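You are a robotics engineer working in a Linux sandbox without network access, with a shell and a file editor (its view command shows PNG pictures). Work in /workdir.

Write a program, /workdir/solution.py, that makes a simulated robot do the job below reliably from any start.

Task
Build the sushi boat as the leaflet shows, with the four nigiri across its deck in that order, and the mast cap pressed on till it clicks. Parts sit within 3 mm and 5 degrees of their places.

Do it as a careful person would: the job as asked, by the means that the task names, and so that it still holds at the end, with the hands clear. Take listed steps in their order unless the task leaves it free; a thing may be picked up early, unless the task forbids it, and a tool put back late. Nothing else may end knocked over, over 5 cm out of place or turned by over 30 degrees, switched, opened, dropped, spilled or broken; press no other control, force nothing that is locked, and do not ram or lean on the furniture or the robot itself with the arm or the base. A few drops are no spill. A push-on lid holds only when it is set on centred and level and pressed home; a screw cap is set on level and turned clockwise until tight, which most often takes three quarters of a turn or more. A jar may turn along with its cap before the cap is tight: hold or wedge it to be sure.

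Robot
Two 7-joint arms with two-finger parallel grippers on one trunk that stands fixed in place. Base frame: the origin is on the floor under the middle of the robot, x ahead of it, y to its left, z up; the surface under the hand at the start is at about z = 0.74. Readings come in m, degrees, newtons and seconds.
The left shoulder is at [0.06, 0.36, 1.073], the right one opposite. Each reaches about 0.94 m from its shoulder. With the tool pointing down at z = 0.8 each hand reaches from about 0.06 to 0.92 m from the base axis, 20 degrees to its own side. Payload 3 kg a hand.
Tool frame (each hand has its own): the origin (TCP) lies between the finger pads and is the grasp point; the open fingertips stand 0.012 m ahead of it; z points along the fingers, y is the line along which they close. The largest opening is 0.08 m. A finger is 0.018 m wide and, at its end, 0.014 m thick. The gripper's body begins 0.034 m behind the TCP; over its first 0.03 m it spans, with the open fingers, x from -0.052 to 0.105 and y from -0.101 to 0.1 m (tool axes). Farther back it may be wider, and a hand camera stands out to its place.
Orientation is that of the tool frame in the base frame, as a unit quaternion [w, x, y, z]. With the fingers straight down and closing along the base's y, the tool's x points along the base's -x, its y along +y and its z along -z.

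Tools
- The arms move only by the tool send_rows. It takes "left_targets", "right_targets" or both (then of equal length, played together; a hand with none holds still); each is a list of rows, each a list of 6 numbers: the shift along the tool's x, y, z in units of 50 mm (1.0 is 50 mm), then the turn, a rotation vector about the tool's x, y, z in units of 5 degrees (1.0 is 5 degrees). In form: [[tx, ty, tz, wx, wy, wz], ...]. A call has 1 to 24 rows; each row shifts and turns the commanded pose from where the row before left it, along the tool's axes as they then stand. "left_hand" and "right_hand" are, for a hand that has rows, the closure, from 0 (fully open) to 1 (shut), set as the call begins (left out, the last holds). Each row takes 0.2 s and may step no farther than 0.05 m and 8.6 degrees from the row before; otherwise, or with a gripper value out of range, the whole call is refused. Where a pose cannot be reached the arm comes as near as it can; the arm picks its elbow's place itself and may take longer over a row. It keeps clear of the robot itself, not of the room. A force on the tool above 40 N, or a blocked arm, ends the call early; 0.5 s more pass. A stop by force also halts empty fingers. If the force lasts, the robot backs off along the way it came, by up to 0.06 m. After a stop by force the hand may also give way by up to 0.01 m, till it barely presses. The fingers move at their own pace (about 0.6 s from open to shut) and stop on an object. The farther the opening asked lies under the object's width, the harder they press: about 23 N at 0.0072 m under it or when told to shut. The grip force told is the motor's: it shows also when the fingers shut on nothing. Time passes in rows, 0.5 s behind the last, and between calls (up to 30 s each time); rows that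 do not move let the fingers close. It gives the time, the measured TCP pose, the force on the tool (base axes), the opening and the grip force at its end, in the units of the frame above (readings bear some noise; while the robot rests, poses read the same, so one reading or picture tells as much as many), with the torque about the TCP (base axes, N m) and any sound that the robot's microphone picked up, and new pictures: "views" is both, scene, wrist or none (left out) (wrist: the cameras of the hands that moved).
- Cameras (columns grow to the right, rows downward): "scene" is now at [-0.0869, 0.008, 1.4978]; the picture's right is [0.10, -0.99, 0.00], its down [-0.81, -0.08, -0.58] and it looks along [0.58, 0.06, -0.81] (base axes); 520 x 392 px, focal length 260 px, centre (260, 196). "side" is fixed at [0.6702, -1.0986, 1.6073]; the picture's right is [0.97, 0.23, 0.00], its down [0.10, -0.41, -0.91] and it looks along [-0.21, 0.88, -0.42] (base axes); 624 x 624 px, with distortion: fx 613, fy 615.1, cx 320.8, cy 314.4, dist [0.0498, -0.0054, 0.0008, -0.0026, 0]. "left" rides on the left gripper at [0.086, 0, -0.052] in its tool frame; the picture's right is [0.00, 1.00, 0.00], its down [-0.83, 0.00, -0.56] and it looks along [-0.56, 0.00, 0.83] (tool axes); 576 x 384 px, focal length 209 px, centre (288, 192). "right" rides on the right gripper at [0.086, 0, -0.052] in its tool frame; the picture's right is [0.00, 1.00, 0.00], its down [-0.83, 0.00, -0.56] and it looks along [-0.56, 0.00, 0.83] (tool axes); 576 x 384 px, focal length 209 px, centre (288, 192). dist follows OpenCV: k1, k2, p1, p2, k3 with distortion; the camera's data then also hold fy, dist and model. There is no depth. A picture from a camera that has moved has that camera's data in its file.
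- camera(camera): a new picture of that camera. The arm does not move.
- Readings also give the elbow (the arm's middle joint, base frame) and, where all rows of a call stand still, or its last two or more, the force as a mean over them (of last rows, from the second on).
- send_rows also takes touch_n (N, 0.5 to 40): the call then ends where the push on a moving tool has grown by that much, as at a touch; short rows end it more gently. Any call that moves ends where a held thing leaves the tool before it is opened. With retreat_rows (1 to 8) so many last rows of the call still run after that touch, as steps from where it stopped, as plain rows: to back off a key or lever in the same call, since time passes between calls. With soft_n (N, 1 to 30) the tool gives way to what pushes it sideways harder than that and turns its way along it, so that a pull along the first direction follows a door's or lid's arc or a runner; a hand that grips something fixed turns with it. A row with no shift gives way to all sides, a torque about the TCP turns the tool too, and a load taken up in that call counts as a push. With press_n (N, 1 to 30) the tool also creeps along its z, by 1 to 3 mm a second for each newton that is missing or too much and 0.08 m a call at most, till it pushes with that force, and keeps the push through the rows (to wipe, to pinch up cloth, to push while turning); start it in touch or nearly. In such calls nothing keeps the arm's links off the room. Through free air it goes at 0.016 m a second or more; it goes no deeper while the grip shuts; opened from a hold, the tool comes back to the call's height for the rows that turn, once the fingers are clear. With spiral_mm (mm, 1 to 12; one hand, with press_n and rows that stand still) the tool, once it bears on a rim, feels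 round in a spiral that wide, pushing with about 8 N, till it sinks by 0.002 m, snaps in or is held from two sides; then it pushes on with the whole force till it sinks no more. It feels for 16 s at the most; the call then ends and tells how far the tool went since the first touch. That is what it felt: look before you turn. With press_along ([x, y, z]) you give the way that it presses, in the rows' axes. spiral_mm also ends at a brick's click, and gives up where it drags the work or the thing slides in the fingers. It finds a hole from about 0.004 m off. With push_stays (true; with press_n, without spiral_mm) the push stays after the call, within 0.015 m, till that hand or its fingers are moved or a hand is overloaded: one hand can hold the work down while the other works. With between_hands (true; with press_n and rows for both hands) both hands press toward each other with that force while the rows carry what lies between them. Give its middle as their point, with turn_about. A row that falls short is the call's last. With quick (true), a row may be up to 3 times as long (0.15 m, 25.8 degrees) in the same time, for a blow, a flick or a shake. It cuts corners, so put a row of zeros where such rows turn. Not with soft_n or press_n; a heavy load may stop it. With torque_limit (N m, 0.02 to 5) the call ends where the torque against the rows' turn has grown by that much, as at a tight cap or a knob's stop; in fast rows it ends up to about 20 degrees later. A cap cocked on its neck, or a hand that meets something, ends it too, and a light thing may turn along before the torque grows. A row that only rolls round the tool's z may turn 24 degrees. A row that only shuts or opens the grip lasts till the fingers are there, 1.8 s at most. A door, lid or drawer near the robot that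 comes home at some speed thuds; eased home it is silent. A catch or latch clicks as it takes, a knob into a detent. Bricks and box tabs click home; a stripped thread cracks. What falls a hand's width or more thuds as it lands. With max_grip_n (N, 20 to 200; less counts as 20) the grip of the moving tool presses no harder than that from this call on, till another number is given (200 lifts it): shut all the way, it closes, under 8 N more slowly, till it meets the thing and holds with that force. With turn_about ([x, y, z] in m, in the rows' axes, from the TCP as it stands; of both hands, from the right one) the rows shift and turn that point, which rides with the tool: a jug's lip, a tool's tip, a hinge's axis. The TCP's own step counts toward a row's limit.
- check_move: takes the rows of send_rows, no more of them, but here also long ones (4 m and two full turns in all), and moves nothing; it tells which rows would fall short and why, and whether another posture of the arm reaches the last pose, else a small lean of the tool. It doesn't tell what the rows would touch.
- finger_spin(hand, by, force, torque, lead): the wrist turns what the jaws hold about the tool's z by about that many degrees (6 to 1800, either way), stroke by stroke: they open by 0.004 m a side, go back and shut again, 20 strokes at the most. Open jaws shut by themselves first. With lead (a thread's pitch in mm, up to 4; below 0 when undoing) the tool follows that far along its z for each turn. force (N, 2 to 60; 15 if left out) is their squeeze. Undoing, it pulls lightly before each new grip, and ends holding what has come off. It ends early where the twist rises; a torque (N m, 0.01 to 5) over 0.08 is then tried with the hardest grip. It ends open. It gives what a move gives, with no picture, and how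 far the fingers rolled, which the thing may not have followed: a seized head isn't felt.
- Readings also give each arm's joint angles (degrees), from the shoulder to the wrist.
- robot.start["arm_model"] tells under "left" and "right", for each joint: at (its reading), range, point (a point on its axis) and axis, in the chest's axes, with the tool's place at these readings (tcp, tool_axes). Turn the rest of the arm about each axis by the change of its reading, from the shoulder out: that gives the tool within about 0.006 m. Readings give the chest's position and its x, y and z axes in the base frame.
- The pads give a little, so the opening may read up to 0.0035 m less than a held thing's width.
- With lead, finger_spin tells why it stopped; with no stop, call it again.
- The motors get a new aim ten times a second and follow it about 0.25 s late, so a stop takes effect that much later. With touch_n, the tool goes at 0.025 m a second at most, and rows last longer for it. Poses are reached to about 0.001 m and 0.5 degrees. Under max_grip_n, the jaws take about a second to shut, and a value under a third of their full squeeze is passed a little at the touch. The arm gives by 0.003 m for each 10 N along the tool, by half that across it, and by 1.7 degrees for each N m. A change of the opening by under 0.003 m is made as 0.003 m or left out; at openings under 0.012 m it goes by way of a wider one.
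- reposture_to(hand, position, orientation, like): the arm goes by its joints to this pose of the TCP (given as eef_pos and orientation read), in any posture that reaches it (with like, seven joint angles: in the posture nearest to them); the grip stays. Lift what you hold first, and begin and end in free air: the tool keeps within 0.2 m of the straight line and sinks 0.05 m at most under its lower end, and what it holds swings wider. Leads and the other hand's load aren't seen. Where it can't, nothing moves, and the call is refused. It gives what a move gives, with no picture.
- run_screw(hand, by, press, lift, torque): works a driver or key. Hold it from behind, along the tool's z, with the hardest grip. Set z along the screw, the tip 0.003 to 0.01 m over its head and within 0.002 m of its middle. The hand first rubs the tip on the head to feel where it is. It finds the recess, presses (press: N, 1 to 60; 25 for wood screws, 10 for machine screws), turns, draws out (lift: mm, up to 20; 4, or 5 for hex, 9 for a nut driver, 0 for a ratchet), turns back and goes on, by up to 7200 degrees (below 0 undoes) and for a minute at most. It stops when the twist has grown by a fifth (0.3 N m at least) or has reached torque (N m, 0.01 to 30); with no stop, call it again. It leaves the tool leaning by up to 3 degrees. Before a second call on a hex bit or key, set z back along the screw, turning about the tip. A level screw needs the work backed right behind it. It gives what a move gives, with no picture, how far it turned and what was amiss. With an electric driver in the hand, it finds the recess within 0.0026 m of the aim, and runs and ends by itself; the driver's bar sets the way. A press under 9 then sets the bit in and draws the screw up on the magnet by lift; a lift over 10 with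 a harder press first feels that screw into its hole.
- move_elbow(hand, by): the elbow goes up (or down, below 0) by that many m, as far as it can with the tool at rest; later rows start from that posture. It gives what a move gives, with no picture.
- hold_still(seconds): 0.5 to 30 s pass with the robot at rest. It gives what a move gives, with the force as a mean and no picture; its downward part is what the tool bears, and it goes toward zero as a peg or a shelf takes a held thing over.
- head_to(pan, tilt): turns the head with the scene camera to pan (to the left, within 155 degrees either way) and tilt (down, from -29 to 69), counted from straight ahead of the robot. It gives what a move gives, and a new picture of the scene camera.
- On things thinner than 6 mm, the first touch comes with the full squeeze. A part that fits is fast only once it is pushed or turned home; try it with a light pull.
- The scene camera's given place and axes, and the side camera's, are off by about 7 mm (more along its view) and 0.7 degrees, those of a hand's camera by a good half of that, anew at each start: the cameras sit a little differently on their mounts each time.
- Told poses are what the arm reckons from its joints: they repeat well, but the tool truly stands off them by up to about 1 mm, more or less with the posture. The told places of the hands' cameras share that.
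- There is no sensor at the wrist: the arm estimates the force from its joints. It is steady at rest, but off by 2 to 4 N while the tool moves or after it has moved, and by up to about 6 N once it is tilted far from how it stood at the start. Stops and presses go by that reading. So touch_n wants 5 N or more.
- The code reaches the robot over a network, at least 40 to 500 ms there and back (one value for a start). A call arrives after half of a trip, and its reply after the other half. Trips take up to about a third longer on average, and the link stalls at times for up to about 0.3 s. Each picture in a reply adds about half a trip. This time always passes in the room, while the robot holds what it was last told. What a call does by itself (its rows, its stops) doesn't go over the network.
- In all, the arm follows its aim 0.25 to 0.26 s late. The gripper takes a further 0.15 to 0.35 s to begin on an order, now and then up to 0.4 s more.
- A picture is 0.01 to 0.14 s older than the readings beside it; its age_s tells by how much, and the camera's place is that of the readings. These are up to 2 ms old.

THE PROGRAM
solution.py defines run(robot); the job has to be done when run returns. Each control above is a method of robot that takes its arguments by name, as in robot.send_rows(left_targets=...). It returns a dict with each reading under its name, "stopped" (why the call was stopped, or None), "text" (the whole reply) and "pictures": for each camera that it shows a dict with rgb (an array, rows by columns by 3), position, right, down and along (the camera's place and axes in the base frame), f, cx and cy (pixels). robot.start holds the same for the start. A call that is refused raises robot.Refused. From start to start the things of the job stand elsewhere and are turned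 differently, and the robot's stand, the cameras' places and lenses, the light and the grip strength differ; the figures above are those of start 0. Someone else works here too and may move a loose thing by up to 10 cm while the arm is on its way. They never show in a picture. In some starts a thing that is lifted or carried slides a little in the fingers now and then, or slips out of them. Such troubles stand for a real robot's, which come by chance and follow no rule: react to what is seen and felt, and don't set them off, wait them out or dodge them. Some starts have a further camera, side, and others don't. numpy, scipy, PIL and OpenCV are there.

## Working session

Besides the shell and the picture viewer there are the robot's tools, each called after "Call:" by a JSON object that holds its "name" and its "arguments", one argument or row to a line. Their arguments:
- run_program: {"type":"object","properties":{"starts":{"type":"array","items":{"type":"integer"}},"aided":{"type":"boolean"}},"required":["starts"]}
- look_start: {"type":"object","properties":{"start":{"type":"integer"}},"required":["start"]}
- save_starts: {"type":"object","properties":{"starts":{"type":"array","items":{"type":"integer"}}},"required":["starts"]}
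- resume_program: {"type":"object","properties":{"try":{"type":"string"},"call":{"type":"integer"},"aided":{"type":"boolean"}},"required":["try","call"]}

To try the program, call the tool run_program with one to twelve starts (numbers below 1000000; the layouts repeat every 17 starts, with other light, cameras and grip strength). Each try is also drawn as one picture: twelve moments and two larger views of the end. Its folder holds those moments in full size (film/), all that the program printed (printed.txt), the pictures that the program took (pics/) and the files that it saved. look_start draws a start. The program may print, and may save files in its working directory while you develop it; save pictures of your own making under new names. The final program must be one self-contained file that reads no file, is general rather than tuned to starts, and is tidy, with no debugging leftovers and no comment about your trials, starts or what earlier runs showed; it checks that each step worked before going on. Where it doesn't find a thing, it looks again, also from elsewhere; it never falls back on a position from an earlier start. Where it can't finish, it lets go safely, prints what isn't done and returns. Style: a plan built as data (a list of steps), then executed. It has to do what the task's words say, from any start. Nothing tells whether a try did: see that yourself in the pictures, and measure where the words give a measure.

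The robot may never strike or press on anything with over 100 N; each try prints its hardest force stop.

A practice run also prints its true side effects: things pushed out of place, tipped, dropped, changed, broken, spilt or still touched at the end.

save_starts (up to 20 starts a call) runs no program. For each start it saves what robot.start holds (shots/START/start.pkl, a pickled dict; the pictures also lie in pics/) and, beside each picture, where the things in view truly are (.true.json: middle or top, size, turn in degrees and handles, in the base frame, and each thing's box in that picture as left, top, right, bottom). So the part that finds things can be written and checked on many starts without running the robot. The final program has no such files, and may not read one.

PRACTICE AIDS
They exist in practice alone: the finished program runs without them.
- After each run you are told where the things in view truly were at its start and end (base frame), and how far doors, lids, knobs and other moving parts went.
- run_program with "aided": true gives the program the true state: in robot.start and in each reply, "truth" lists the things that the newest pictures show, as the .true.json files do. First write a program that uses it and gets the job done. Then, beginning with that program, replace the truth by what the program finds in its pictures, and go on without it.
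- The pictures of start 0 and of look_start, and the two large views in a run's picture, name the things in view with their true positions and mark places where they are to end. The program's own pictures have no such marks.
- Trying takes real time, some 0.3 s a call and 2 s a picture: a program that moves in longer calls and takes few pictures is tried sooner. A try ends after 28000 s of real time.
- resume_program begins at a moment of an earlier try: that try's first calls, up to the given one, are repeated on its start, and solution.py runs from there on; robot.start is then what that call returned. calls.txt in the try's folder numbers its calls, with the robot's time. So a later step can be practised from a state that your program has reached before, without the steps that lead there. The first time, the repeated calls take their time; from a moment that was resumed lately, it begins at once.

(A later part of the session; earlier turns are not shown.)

View /workdir/v/a.png

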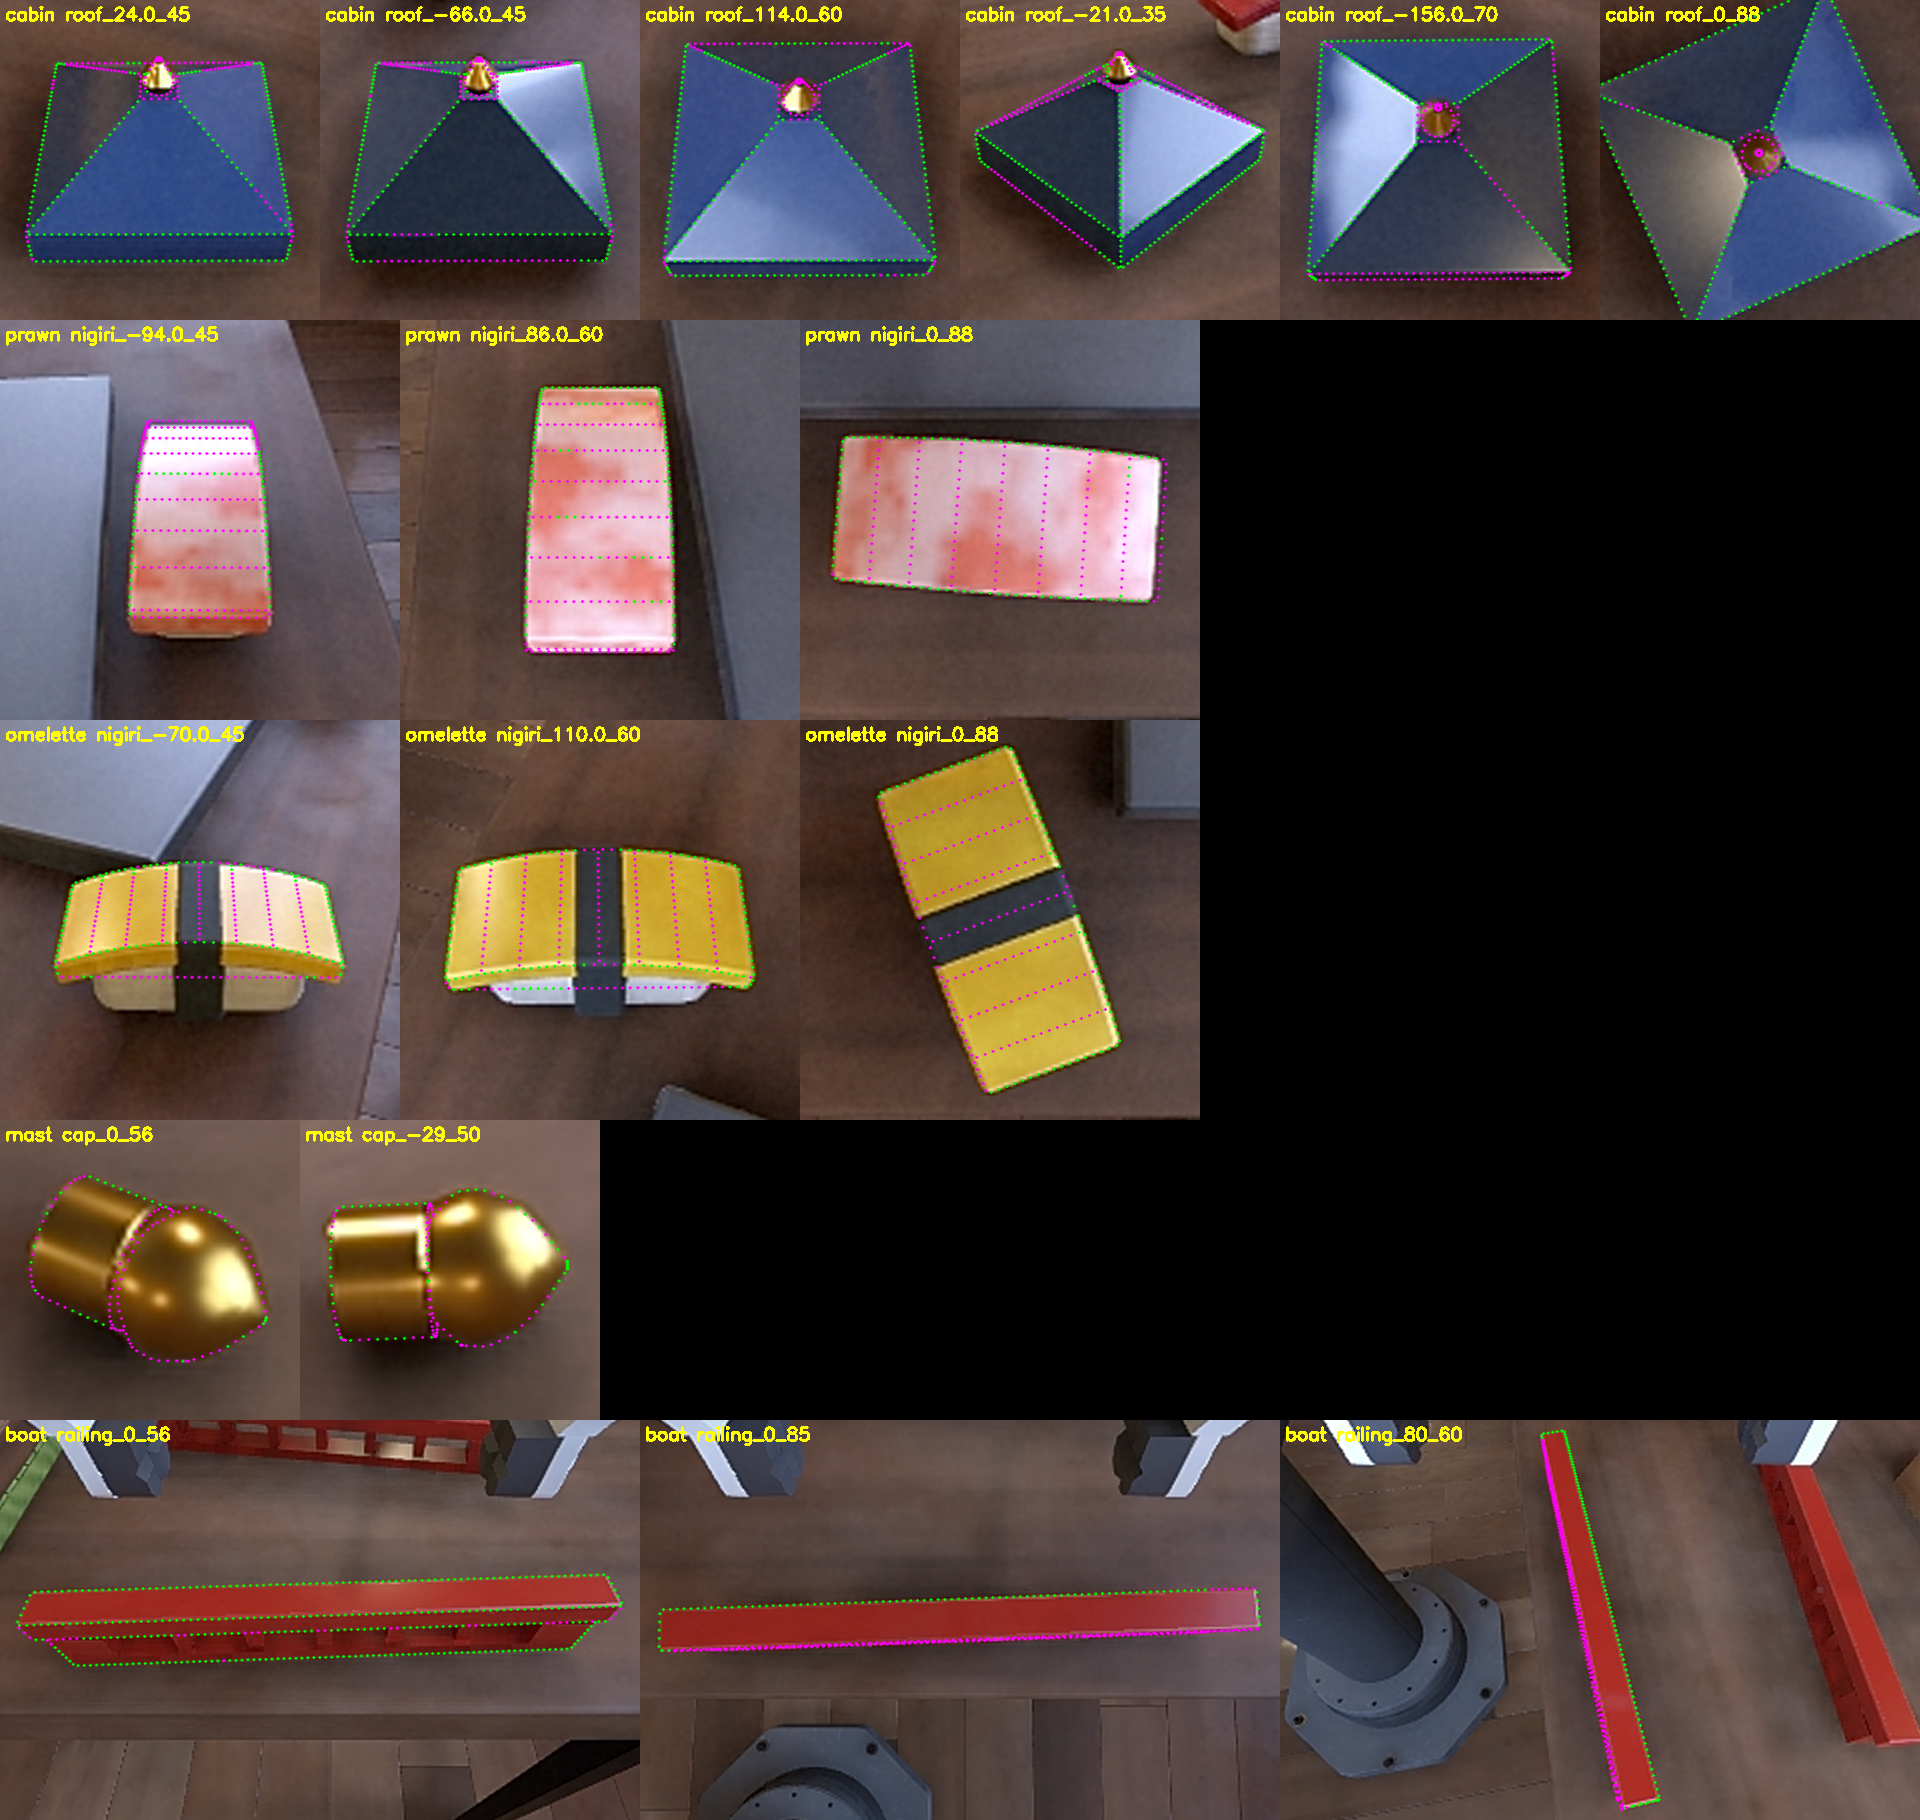

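View /workdir/v/b.png

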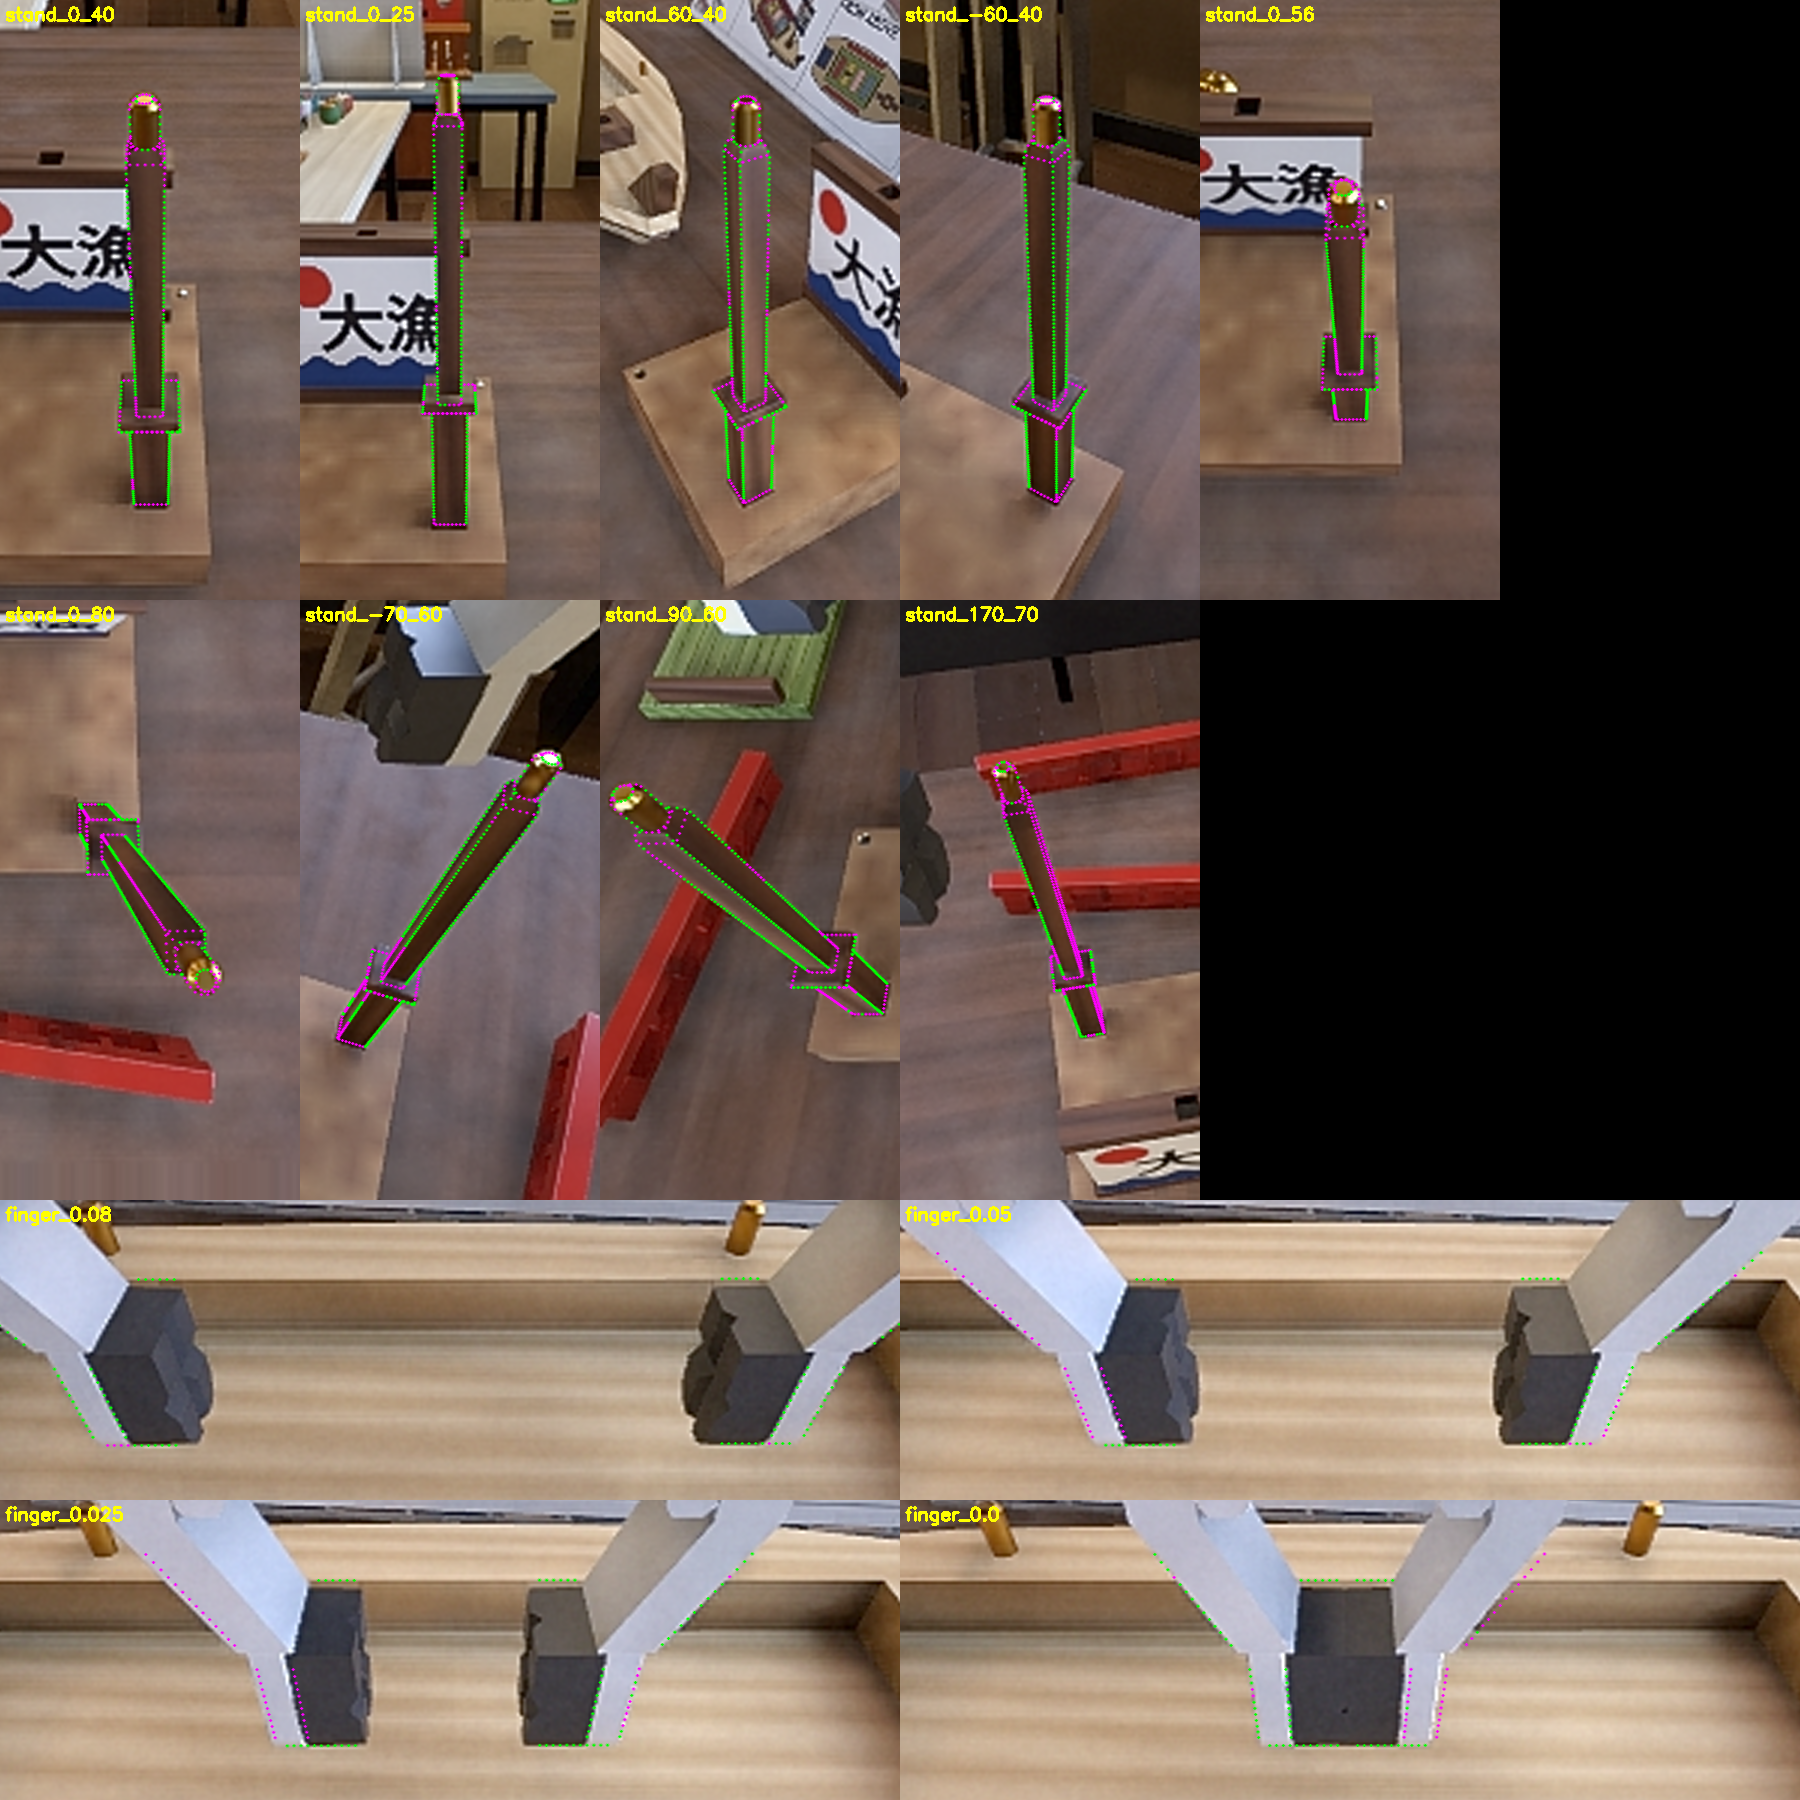

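```bash
cd /workdir; ls; ls dev src runs; cat src/a_base.py src/b_shape.py
```

```text
dev
pics
runs
shots
solution.py
src
start0
v
dev:
e1.py
e2.py
e3.py
e4.py
hull_fit.pkl
m_hull.py
m_parts.py
meas.py
ortho.py
sharp.py
sheet.py
xlib.py
xlib2.py

runs:
002_start8
003_start0
004_start0
005_start1
006_start2

src:
a_base.py
b_shape.py
c_edges.py
d_chain.py
import itertools
from dataclasses import dataclass, field

import cv2
import numpy as np
from scipy.spatial import ConvexHull, cKDTree
from scipy.spatial.transform import Rotation

MM = 0.001
DEG = np.pi / 180
TABLE = 0.74
UP = np.array([0.0, 0.0, 1.0])


# ---------------------------------------------------------------- poses (4 x 4 matrices)

def shift(x=0.0, y=0.0, z=0.0):
    pose = np.eye(4)
    pose[:3, 3] = x, y, z
    return pose


def turn(axis, degrees):
    pose = np.eye(4)
    pose[:3, :3] = Rotation.from_euler(axis, degrees, degrees=True).as_matrix()
    return pose


def inverse(pose):
    result = np.eye(4)
    result[:3, :3] = pose[:3, :3].T
    result[:3, 3] = -pose[:3, :3].T @ pose[:3, 3]
    return result


def apply(pose, points):
    return np.asarray(points) @ pose[:3, :3].T + pose[:3, 3]


def from_vector(vector):
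    """The pose given by a shift and a rotation vector."""
    pose = shift(*vector[:3])
    pose[:3, :3] = Rotation.from_rotvec(vector[3:]).as_matrix()
    return pose


def to_vector(pose):
    return np.r_[pose[:3, 3], Rotation.from_matrix(pose[:3, :3]).as_rotvec()]


def between(start, end, fraction):
    return start @ from_vector(fraction * to_vector(inverse(start) @ end))


def apart(first, second):
    """Distance (m) and angle (degrees) between two poses."""
    vector = to_vector(inverse(first) @ second)
    return np.linalg.norm(vector[:3]), np.linalg.norm(vector[3:]) / DEG


def raised(pose, height):
    return shift(z=height) @ pose


def yaw_of(pose):
    return np.arctan2(pose[1, 0], pose[0, 0]) / DEG


def unit(vectors):
    vectors = np.asarray(vectors, float)
    return vectors / np.maximum(np.linalg.norm(vectors, axis=-1, keepdims=True), 1e-12)


POINT_DOWN = turn('y', 180)


# ---------------------------------------------------------------- shapes (unions of convex solids)

class Solid:
    """A convex solid, given by its corners in mm. A smooth one shows only its outline."""

    def __init__(self, corners, colour=None, smooth=False, drawn=True):
        self.corners = np.array(corners, float) * MM
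        self.colour, self.smooth, self.drawn = colour, smooth, drawn
        hull = ConvexHull(self.corners)
        planes = hull.equations
        first = np.unique(np.round(planes * [1, 1, 1, 100], 4), axis=0, return_index=True)[1]
        self.planes = planes[first]
        self.middle = (self.corners.min(axis=0) + self.corners.max(axis=0)) / 2
        self.radius = np.linalg.norm(self.corners - self.middle, axis=1).max()
        self.edges = []
        for face, neighbours in enumerate(hull.neighbors):
            for k, other in enumerate(neighbours):
                if other > face and planes[face, :3] @ planes[other, :3] < 0.9995:
                    start, end = np.delete(hull.simplices[face], k)
                    self.edges.append((start, end, planes[face, :3], planes[other, :3]))

    def depth(self, points):
        """The distance of points outside the solid (a lower bound), negative inside."""
        return (points @ self.planes[:, :3].T + self.planes[:, 3]).max(axis=-1)

    def hides(self, points, eye):
        """Which of the lines from the points to the eye pass through the solid."""
        hidden = np.zeros(len(points), bool)
        rays = unit(eye - points)
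        near = np.linalg.norm(np.cross(self.middle - eye, rays), axis=1) < self.radius
        start = points[near] @ self.planes[:, :3].T + self.planes[:, 3] + 0.05 * MM
        end = self.planes[:, :3] @ eye + self.planes[:, 3]
        crossing = start / np.where(np.abs(start - end) < 1e-12, 1e-12, start - end)
        enter = np.where(start > end, crossing, 0).max(axis=1, initial=0)
        leave = np.where(start <= end, crossing, 1).min(axis=1, initial=1)
        hidden[near] = (enter < leave) & ~((start > 0) & (end > 0)).any(axis=1)
        return hidden


def ring(half_x, half_y, z, x=0.0, y=0.0):
    return [(x + i * half_x, y + j * half_y, z) for i in (-1, 1) for j in (-1, 1)]


def block(half_x, half_y, bottom, top, x=0.0, y=0.0):
    return ring(half_x, half_y, bottom, x, y) + ring(half_x, half_y, top, x, y)


def lathe(profile, x=0.0, y=0.0, sides=16):
    angles = np.arange(sides) * 2 * np.pi / sides
    return [(x + r * np.cos(a), y + r * np.sin(a), z) for r, z in profile for a in angles]


class Shape:
    """Solids, with points along their edges (to fit to pictures) and on their faces."""

    def __init__(self, solids, lines=(), step=2.0):
        self.solids = solids
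        self.corners = np.vstack([solid.corners for solid in solids])
        self.middle = (self.corners.min(axis=0) + self.corners.max(axis=0)) / 2
        self.radius = np.linalg.norm(self.corners - self.middle, axis=1).max()
        edges = [(solid.corners[i], solid.corners[j], left, right, solid.smooth, False)
                 for solid in solids if solid.drawn for i, j, left, right in solid.edges]
        edges += [(np.array(start) * MM, np.array(end) * MM, UP, UP, False, True) for start, end in lines]
        rows = []
        for number, (start, end, left, right, smooth, painted) in enumerate(edges):
            count = max(1, int(np.linalg.norm(end - start) / (step * MM)))
            rounded = smooth and left @ right > 0.72
            for fraction in (np.arange(count) + 0.5) / count:
                rows.append([*(start + fraction * (end - start)), *unit(end - start), *left, *right,
                             rounded, painted, number])
        rows = np.array(rows).reshape(-1, 15)
        rows = rows[(rows[:, 13] > 0) | self.is_edge(rows[:, :3], rows[:, 3:6], rows[:, 6:9])]
        self.points, self.tangents, self.left, self.right = (rows[:, k:k + 3] for k in (0, 3, 6, 9))
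        self.rounded, self.edge_numbers = rows[:, 12] > 0, rows[:, 14]

    def depth(self, points):
        return np.min([solid.depth(points) for solid in self.solids], axis=0)

    def is_edge(self, points, tangents, normals):
        """False where an edge of one solid is buried in another or flush with it."""
        angles = (np.arange(48) + 0.5) * np.pi / 24
        circle = (normals[:, None] * np.cos(angles)[:, None]
                  + np.cross(tangents, normals)[:, None] * np.sin(angles)[:, None])
        filled = (self.depth(points[:, None] + 0.2 * MM * circle) < 1e-9).sum(axis=1)
        return (filled != 24) & (filled < 44)

    def hides(self, points, eye):
        hidden = np.zeros(len(points), bool)
        near = np.linalg.norm(np.cross(self.middle - eye, unit(eye - points)), axis=1) < self.radius
        if near.any():
            hidden[near] = np.any([solid.hides(points[near], eye) for solid in self.solids], axis=0)
        return hidden

    def facing(self, eye):
        """Which edge points can show as an edge from the eye."""
        rays = eye - self.points
        left, right = (self.left * rays).sum(axis=1) > 0, (self.right * rays).sum(axis=1) > 0
        return np.where(self.rounded, left != right, left | right | (self.left == self.right).all(axis=1))
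```

```bash
cd /workdir; cat src/c_edges.py src/d_chain.py
```

```text
# ---------------------------------------------------------------- fitting edges to pictures

def sample(image, pixels):
    """The image at sub-pixel places (an array whose last axis is column, row)."""
    flat = pixels.reshape(-1, 2).astype(np.float32)
    padded = np.vstack([flat, np.zeros((-len(flat) % 1000 + 1000, 2), np.float32)]).reshape(-1, 1000, 2)
    values = cv2.remap(image, padded[..., 0], padded[..., 1], cv2.INTER_LINEAR, borderMode=cv2.BORDER_REPLICATE)
    return values.reshape(-1, *image.shape[2:])[:len(flat)].reshape(*pixels.shape[:-1], *image.shape[2:])


class Lens:
    def __init__(self, picture):
        self.focal = picture['f']
        self.centre = np.array([picture['cx'], picture['cy']]) - 0.5
        self.size = np.array(picture['rgb'].shape[1::-1])

    def project(self, points):
        """Pixels of points that are given in the camera's frame."""
        return self.centre + self.focal * points[..., :2] / np.maximum(points[..., 2:], 1e-3)

    def covers(self, points, border=4):
        pixels = self.project(points)
        return (points[..., 2] > 0.02) & ((pixels > border) & (pixels < self.size - 1 - border)).all(axis=-1)


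def visible_edges(shape, pose, lens, others):
    """Indices of the edge points in view. All poses are in the camera's frame."""
    eye = inverse(pose)[:3, 3]
    index = np.flatnonzero(shape.facing(eye) & lens.covers(apply(pose, shape.points)))
    index = index[~shape.hides(shape.points[index], eye)]
    for other, other_pose in others:
        back = inverse(other_pose)
        index = index[~other.hides(apply(back @ pose, shape.points[index]), back[:3, 3])]
    return index


def edge_normals(points, tangents, lens):
    pixels = lens.project(points)
    along = unit(lens.project(points + 1e-4 * tangents) - pixels)
    return pixels, np.c_[-along[:, 1], along[:, 0]]


def crowded(pixels, normals, numbers):
    """Which edge points have another edge running so close by that the two blur together."""
    result = np.zeros(len(pixels), bool)
    first, second = cKDTree(pixels).query_pairs(4.0, output_type='ndarray').T
    across = np.abs(((pixels[first] - pixels[second]) * normals[first]).sum(axis=1))
    close = ((numbers[first] != numbers[second]) & (across > 0.35) & (across < 2.6)
             & (np.abs((normals[first] * normals[second]).sum(axis=1)) > 0.9))
    result[first[close]] = result[second[close]] = True
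    return result


def find_edges(image, pixels, normals, reach):
    """The offset along each normal to the likeliest edge within reach, and its contrast."""
    offsets = np.arange(-reach - 1.5, reach + 1.6, 0.5)
    along = np.c_[normals[:, 1], -normals[:, 0]]
    places = (pixels[:, None, None] + offsets[None, :, None, None] * normals[:, None, None]
              + np.array([-1.2, 0, 1.2])[None, None, :, None] * along[:, None, None])
    profile = sample(image, places).mean(axis=2)
    slope = np.linalg.norm(profile[:, 3:] - profile[:, :-3], axis=2)
    offsets = (offsets[3:] + offsets[:-3])[1:-1] / 2
    before, middle, after = slope[:, :-2], slope[:, 1:-1], slope[:, 2:]
    peaks = np.where((middle >= before) & (middle > after), middle, 0)
    best = np.arange(len(pixels)), (peaks * np.exp(-0.5 * (offsets / (0.7 * reach)) ** 2)).argmax(axis=1)
    bend = np.minimum(before[best] - 2 * middle[best] + after[best], -1e-9)
    fine = np.clip(0.25 * (before[best] - after[best]) / bend, -0.25, 0.25)
    return offsets[best[1]] + fine, peaks[best]


def pixel_slopes(points, normals, lens):
    """How far an edge moves across itself (pixels) per shift of its points in the camera's frame."""
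    sideways = (normals * points[:, :2]).sum(axis=1) / points[:, 2]
    return np.c_[normals, -sideways] * lens.focal / points[:, 2:]


# ---------------------------------------------------------------- kinematics

class Chain:
    """Forward and inverse kinematics of one arm, for many postures at once."""

    def __init__(self, model, chest):
        self.zero = np.array(model['at']) * DEG
        self.low, self.high = np.array(model['range']).T * DEG
        self.points = apply(chest, model['point'])
        self.axes = unit(np.array(model['axis']) @ chest[:3, :3].T)
        tool = shift(*model['tcp'])
        tool[:3, :3] = Rotation.from_matrix(np.array(model['tool_axes']).T).as_matrix()
        self.tool = chest @ tool
        self.cross = np.array([np.cross(np.eye(3), axis) for axis in self.axes])

    def forward(self, joints):
        """Tool poses, and the points and axes of the joints."""
        angles = np.atleast_2d(joints) - self.zero
        count = len(angles)
        frame = np.tile(np.eye(4), (count, 1, 1))
        step = frame.copy()
        points, axes = np.empty((count, 7, 3)), np.empty((count, 7, 3))
        sines, versines = np.sin(angles), 1 - np.cos(angles)
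        for j, (point, axis, cross) in enumerate(zip(self.points, self.axes, self.cross)):
            points[:, j] = frame[:, :3, :3] @ point + frame[:, :3, 3]
            axes[:, j] = frame[:, :3, :3] @ axis
            step[:, :3, :3] = (np.eye(3) + sines[:, j, None, None] * cross
                               + versines[:, j, None, None] * (cross @ cross))
            step[:, :3, 3] = point - step[:, :3, :3] @ point
            frame = frame @ step
        return frame @ self.tool, points, axes

    def solve(self, targets, seeds, relax=0.3, rounds=40):
        """Postures near the seeds that reach the targets, and whether they do."""
        joints = np.array(seeds, float)
        for i in range(rounds + 1):
            tools, points, axes = self.forward(joints)
            twist = Rotation.from_matrix(targets[:, :3, :3] @ tools[:, :3, :3].transpose(0, 2, 1))
            error = np.c_[targets[:, :3, 3] - tools[:, :3, 3], 0.3 * twist.as_rotvec()]
            if i == rounds:
                break
            levers = np.cross(axes, tools[:, None, :3, 3] - points)
            jacobian = np.concatenate([levers, 0.3 * axes], axis=2).transpose(0, 2, 1)
            wish = -relax * self.strain_slope(joints) * (i < rounds - 10)
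            error = error - (jacobian @ wish[..., None])[..., 0]
            square = jacobian @ jacobian.transpose(0, 2, 1) + 2e-4 * np.eye(6)
            step = wish + (jacobian.transpose(0, 2, 1) @ np.linalg.solve(square, error[..., None]))[..., 0]
            step /= np.maximum(1, np.abs(step).max(axis=1, keepdims=True) / 0.35)
            joints = np.clip(joints + step, self.low + 4 * DEG, self.high - 4 * DEG)
        return joints, np.linalg.norm(error, axis=1) < 0.5 * MM

    def excess(self, joints):
        """How far each joint is inside the last part of its range (signed)."""
        margin = np.array([30, 20, 30, 25, 30, 25, 30]) * DEG
        low = self.low + margin + np.array([0, 0, 0, 20, 0, 20, 0]) * DEG
        return joints - np.clip(joints, low, self.high - margin)

    def strain_slope(self, joints):
        slope = self.excess(joints)
        slope[:, 2] += 0.4 * joints[:, 2]
        return slope

    def strain(self, joints):
        """A cost that is low with the elbow up and all joints well inside their ranges."""
        return 6 * (self.excess(joints) ** 2).sum(axis=1) + 0.4 * joints[:, 2] ** 2 + 0.1 * joints[:, 4] ** 2

    def postures(self, targets):
        """The easiest posture for each target and its strain (inf where there is none)."""
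        targets = np.array(targets)
        reach = targets[:, :3, 3] - self.points[0]
        bearing = np.arctan2(reach[:, 1], reach[:, 0])
        seeds = np.tile(np.array([0, 20, 0, 115, 0, 50, 0]) * DEG, (3, len(targets), 1))
        seeds[..., 0] = bearing * self.axes[0, 2]
        seeds[..., 6] = np.array([[-150], [-45], [60]]) * DEG
        joints, reached = self.solve(np.tile(targets, (3, 1, 1)), seeds.reshape(-1, 7))
        strain = np.where(reached, self.strain(joints), np.inf).reshape(3, -1)
        best = strain.argmin(axis=0), np.arange(len(targets))
        return joints.reshape(3, -1, 7)[best], strain[best]
```

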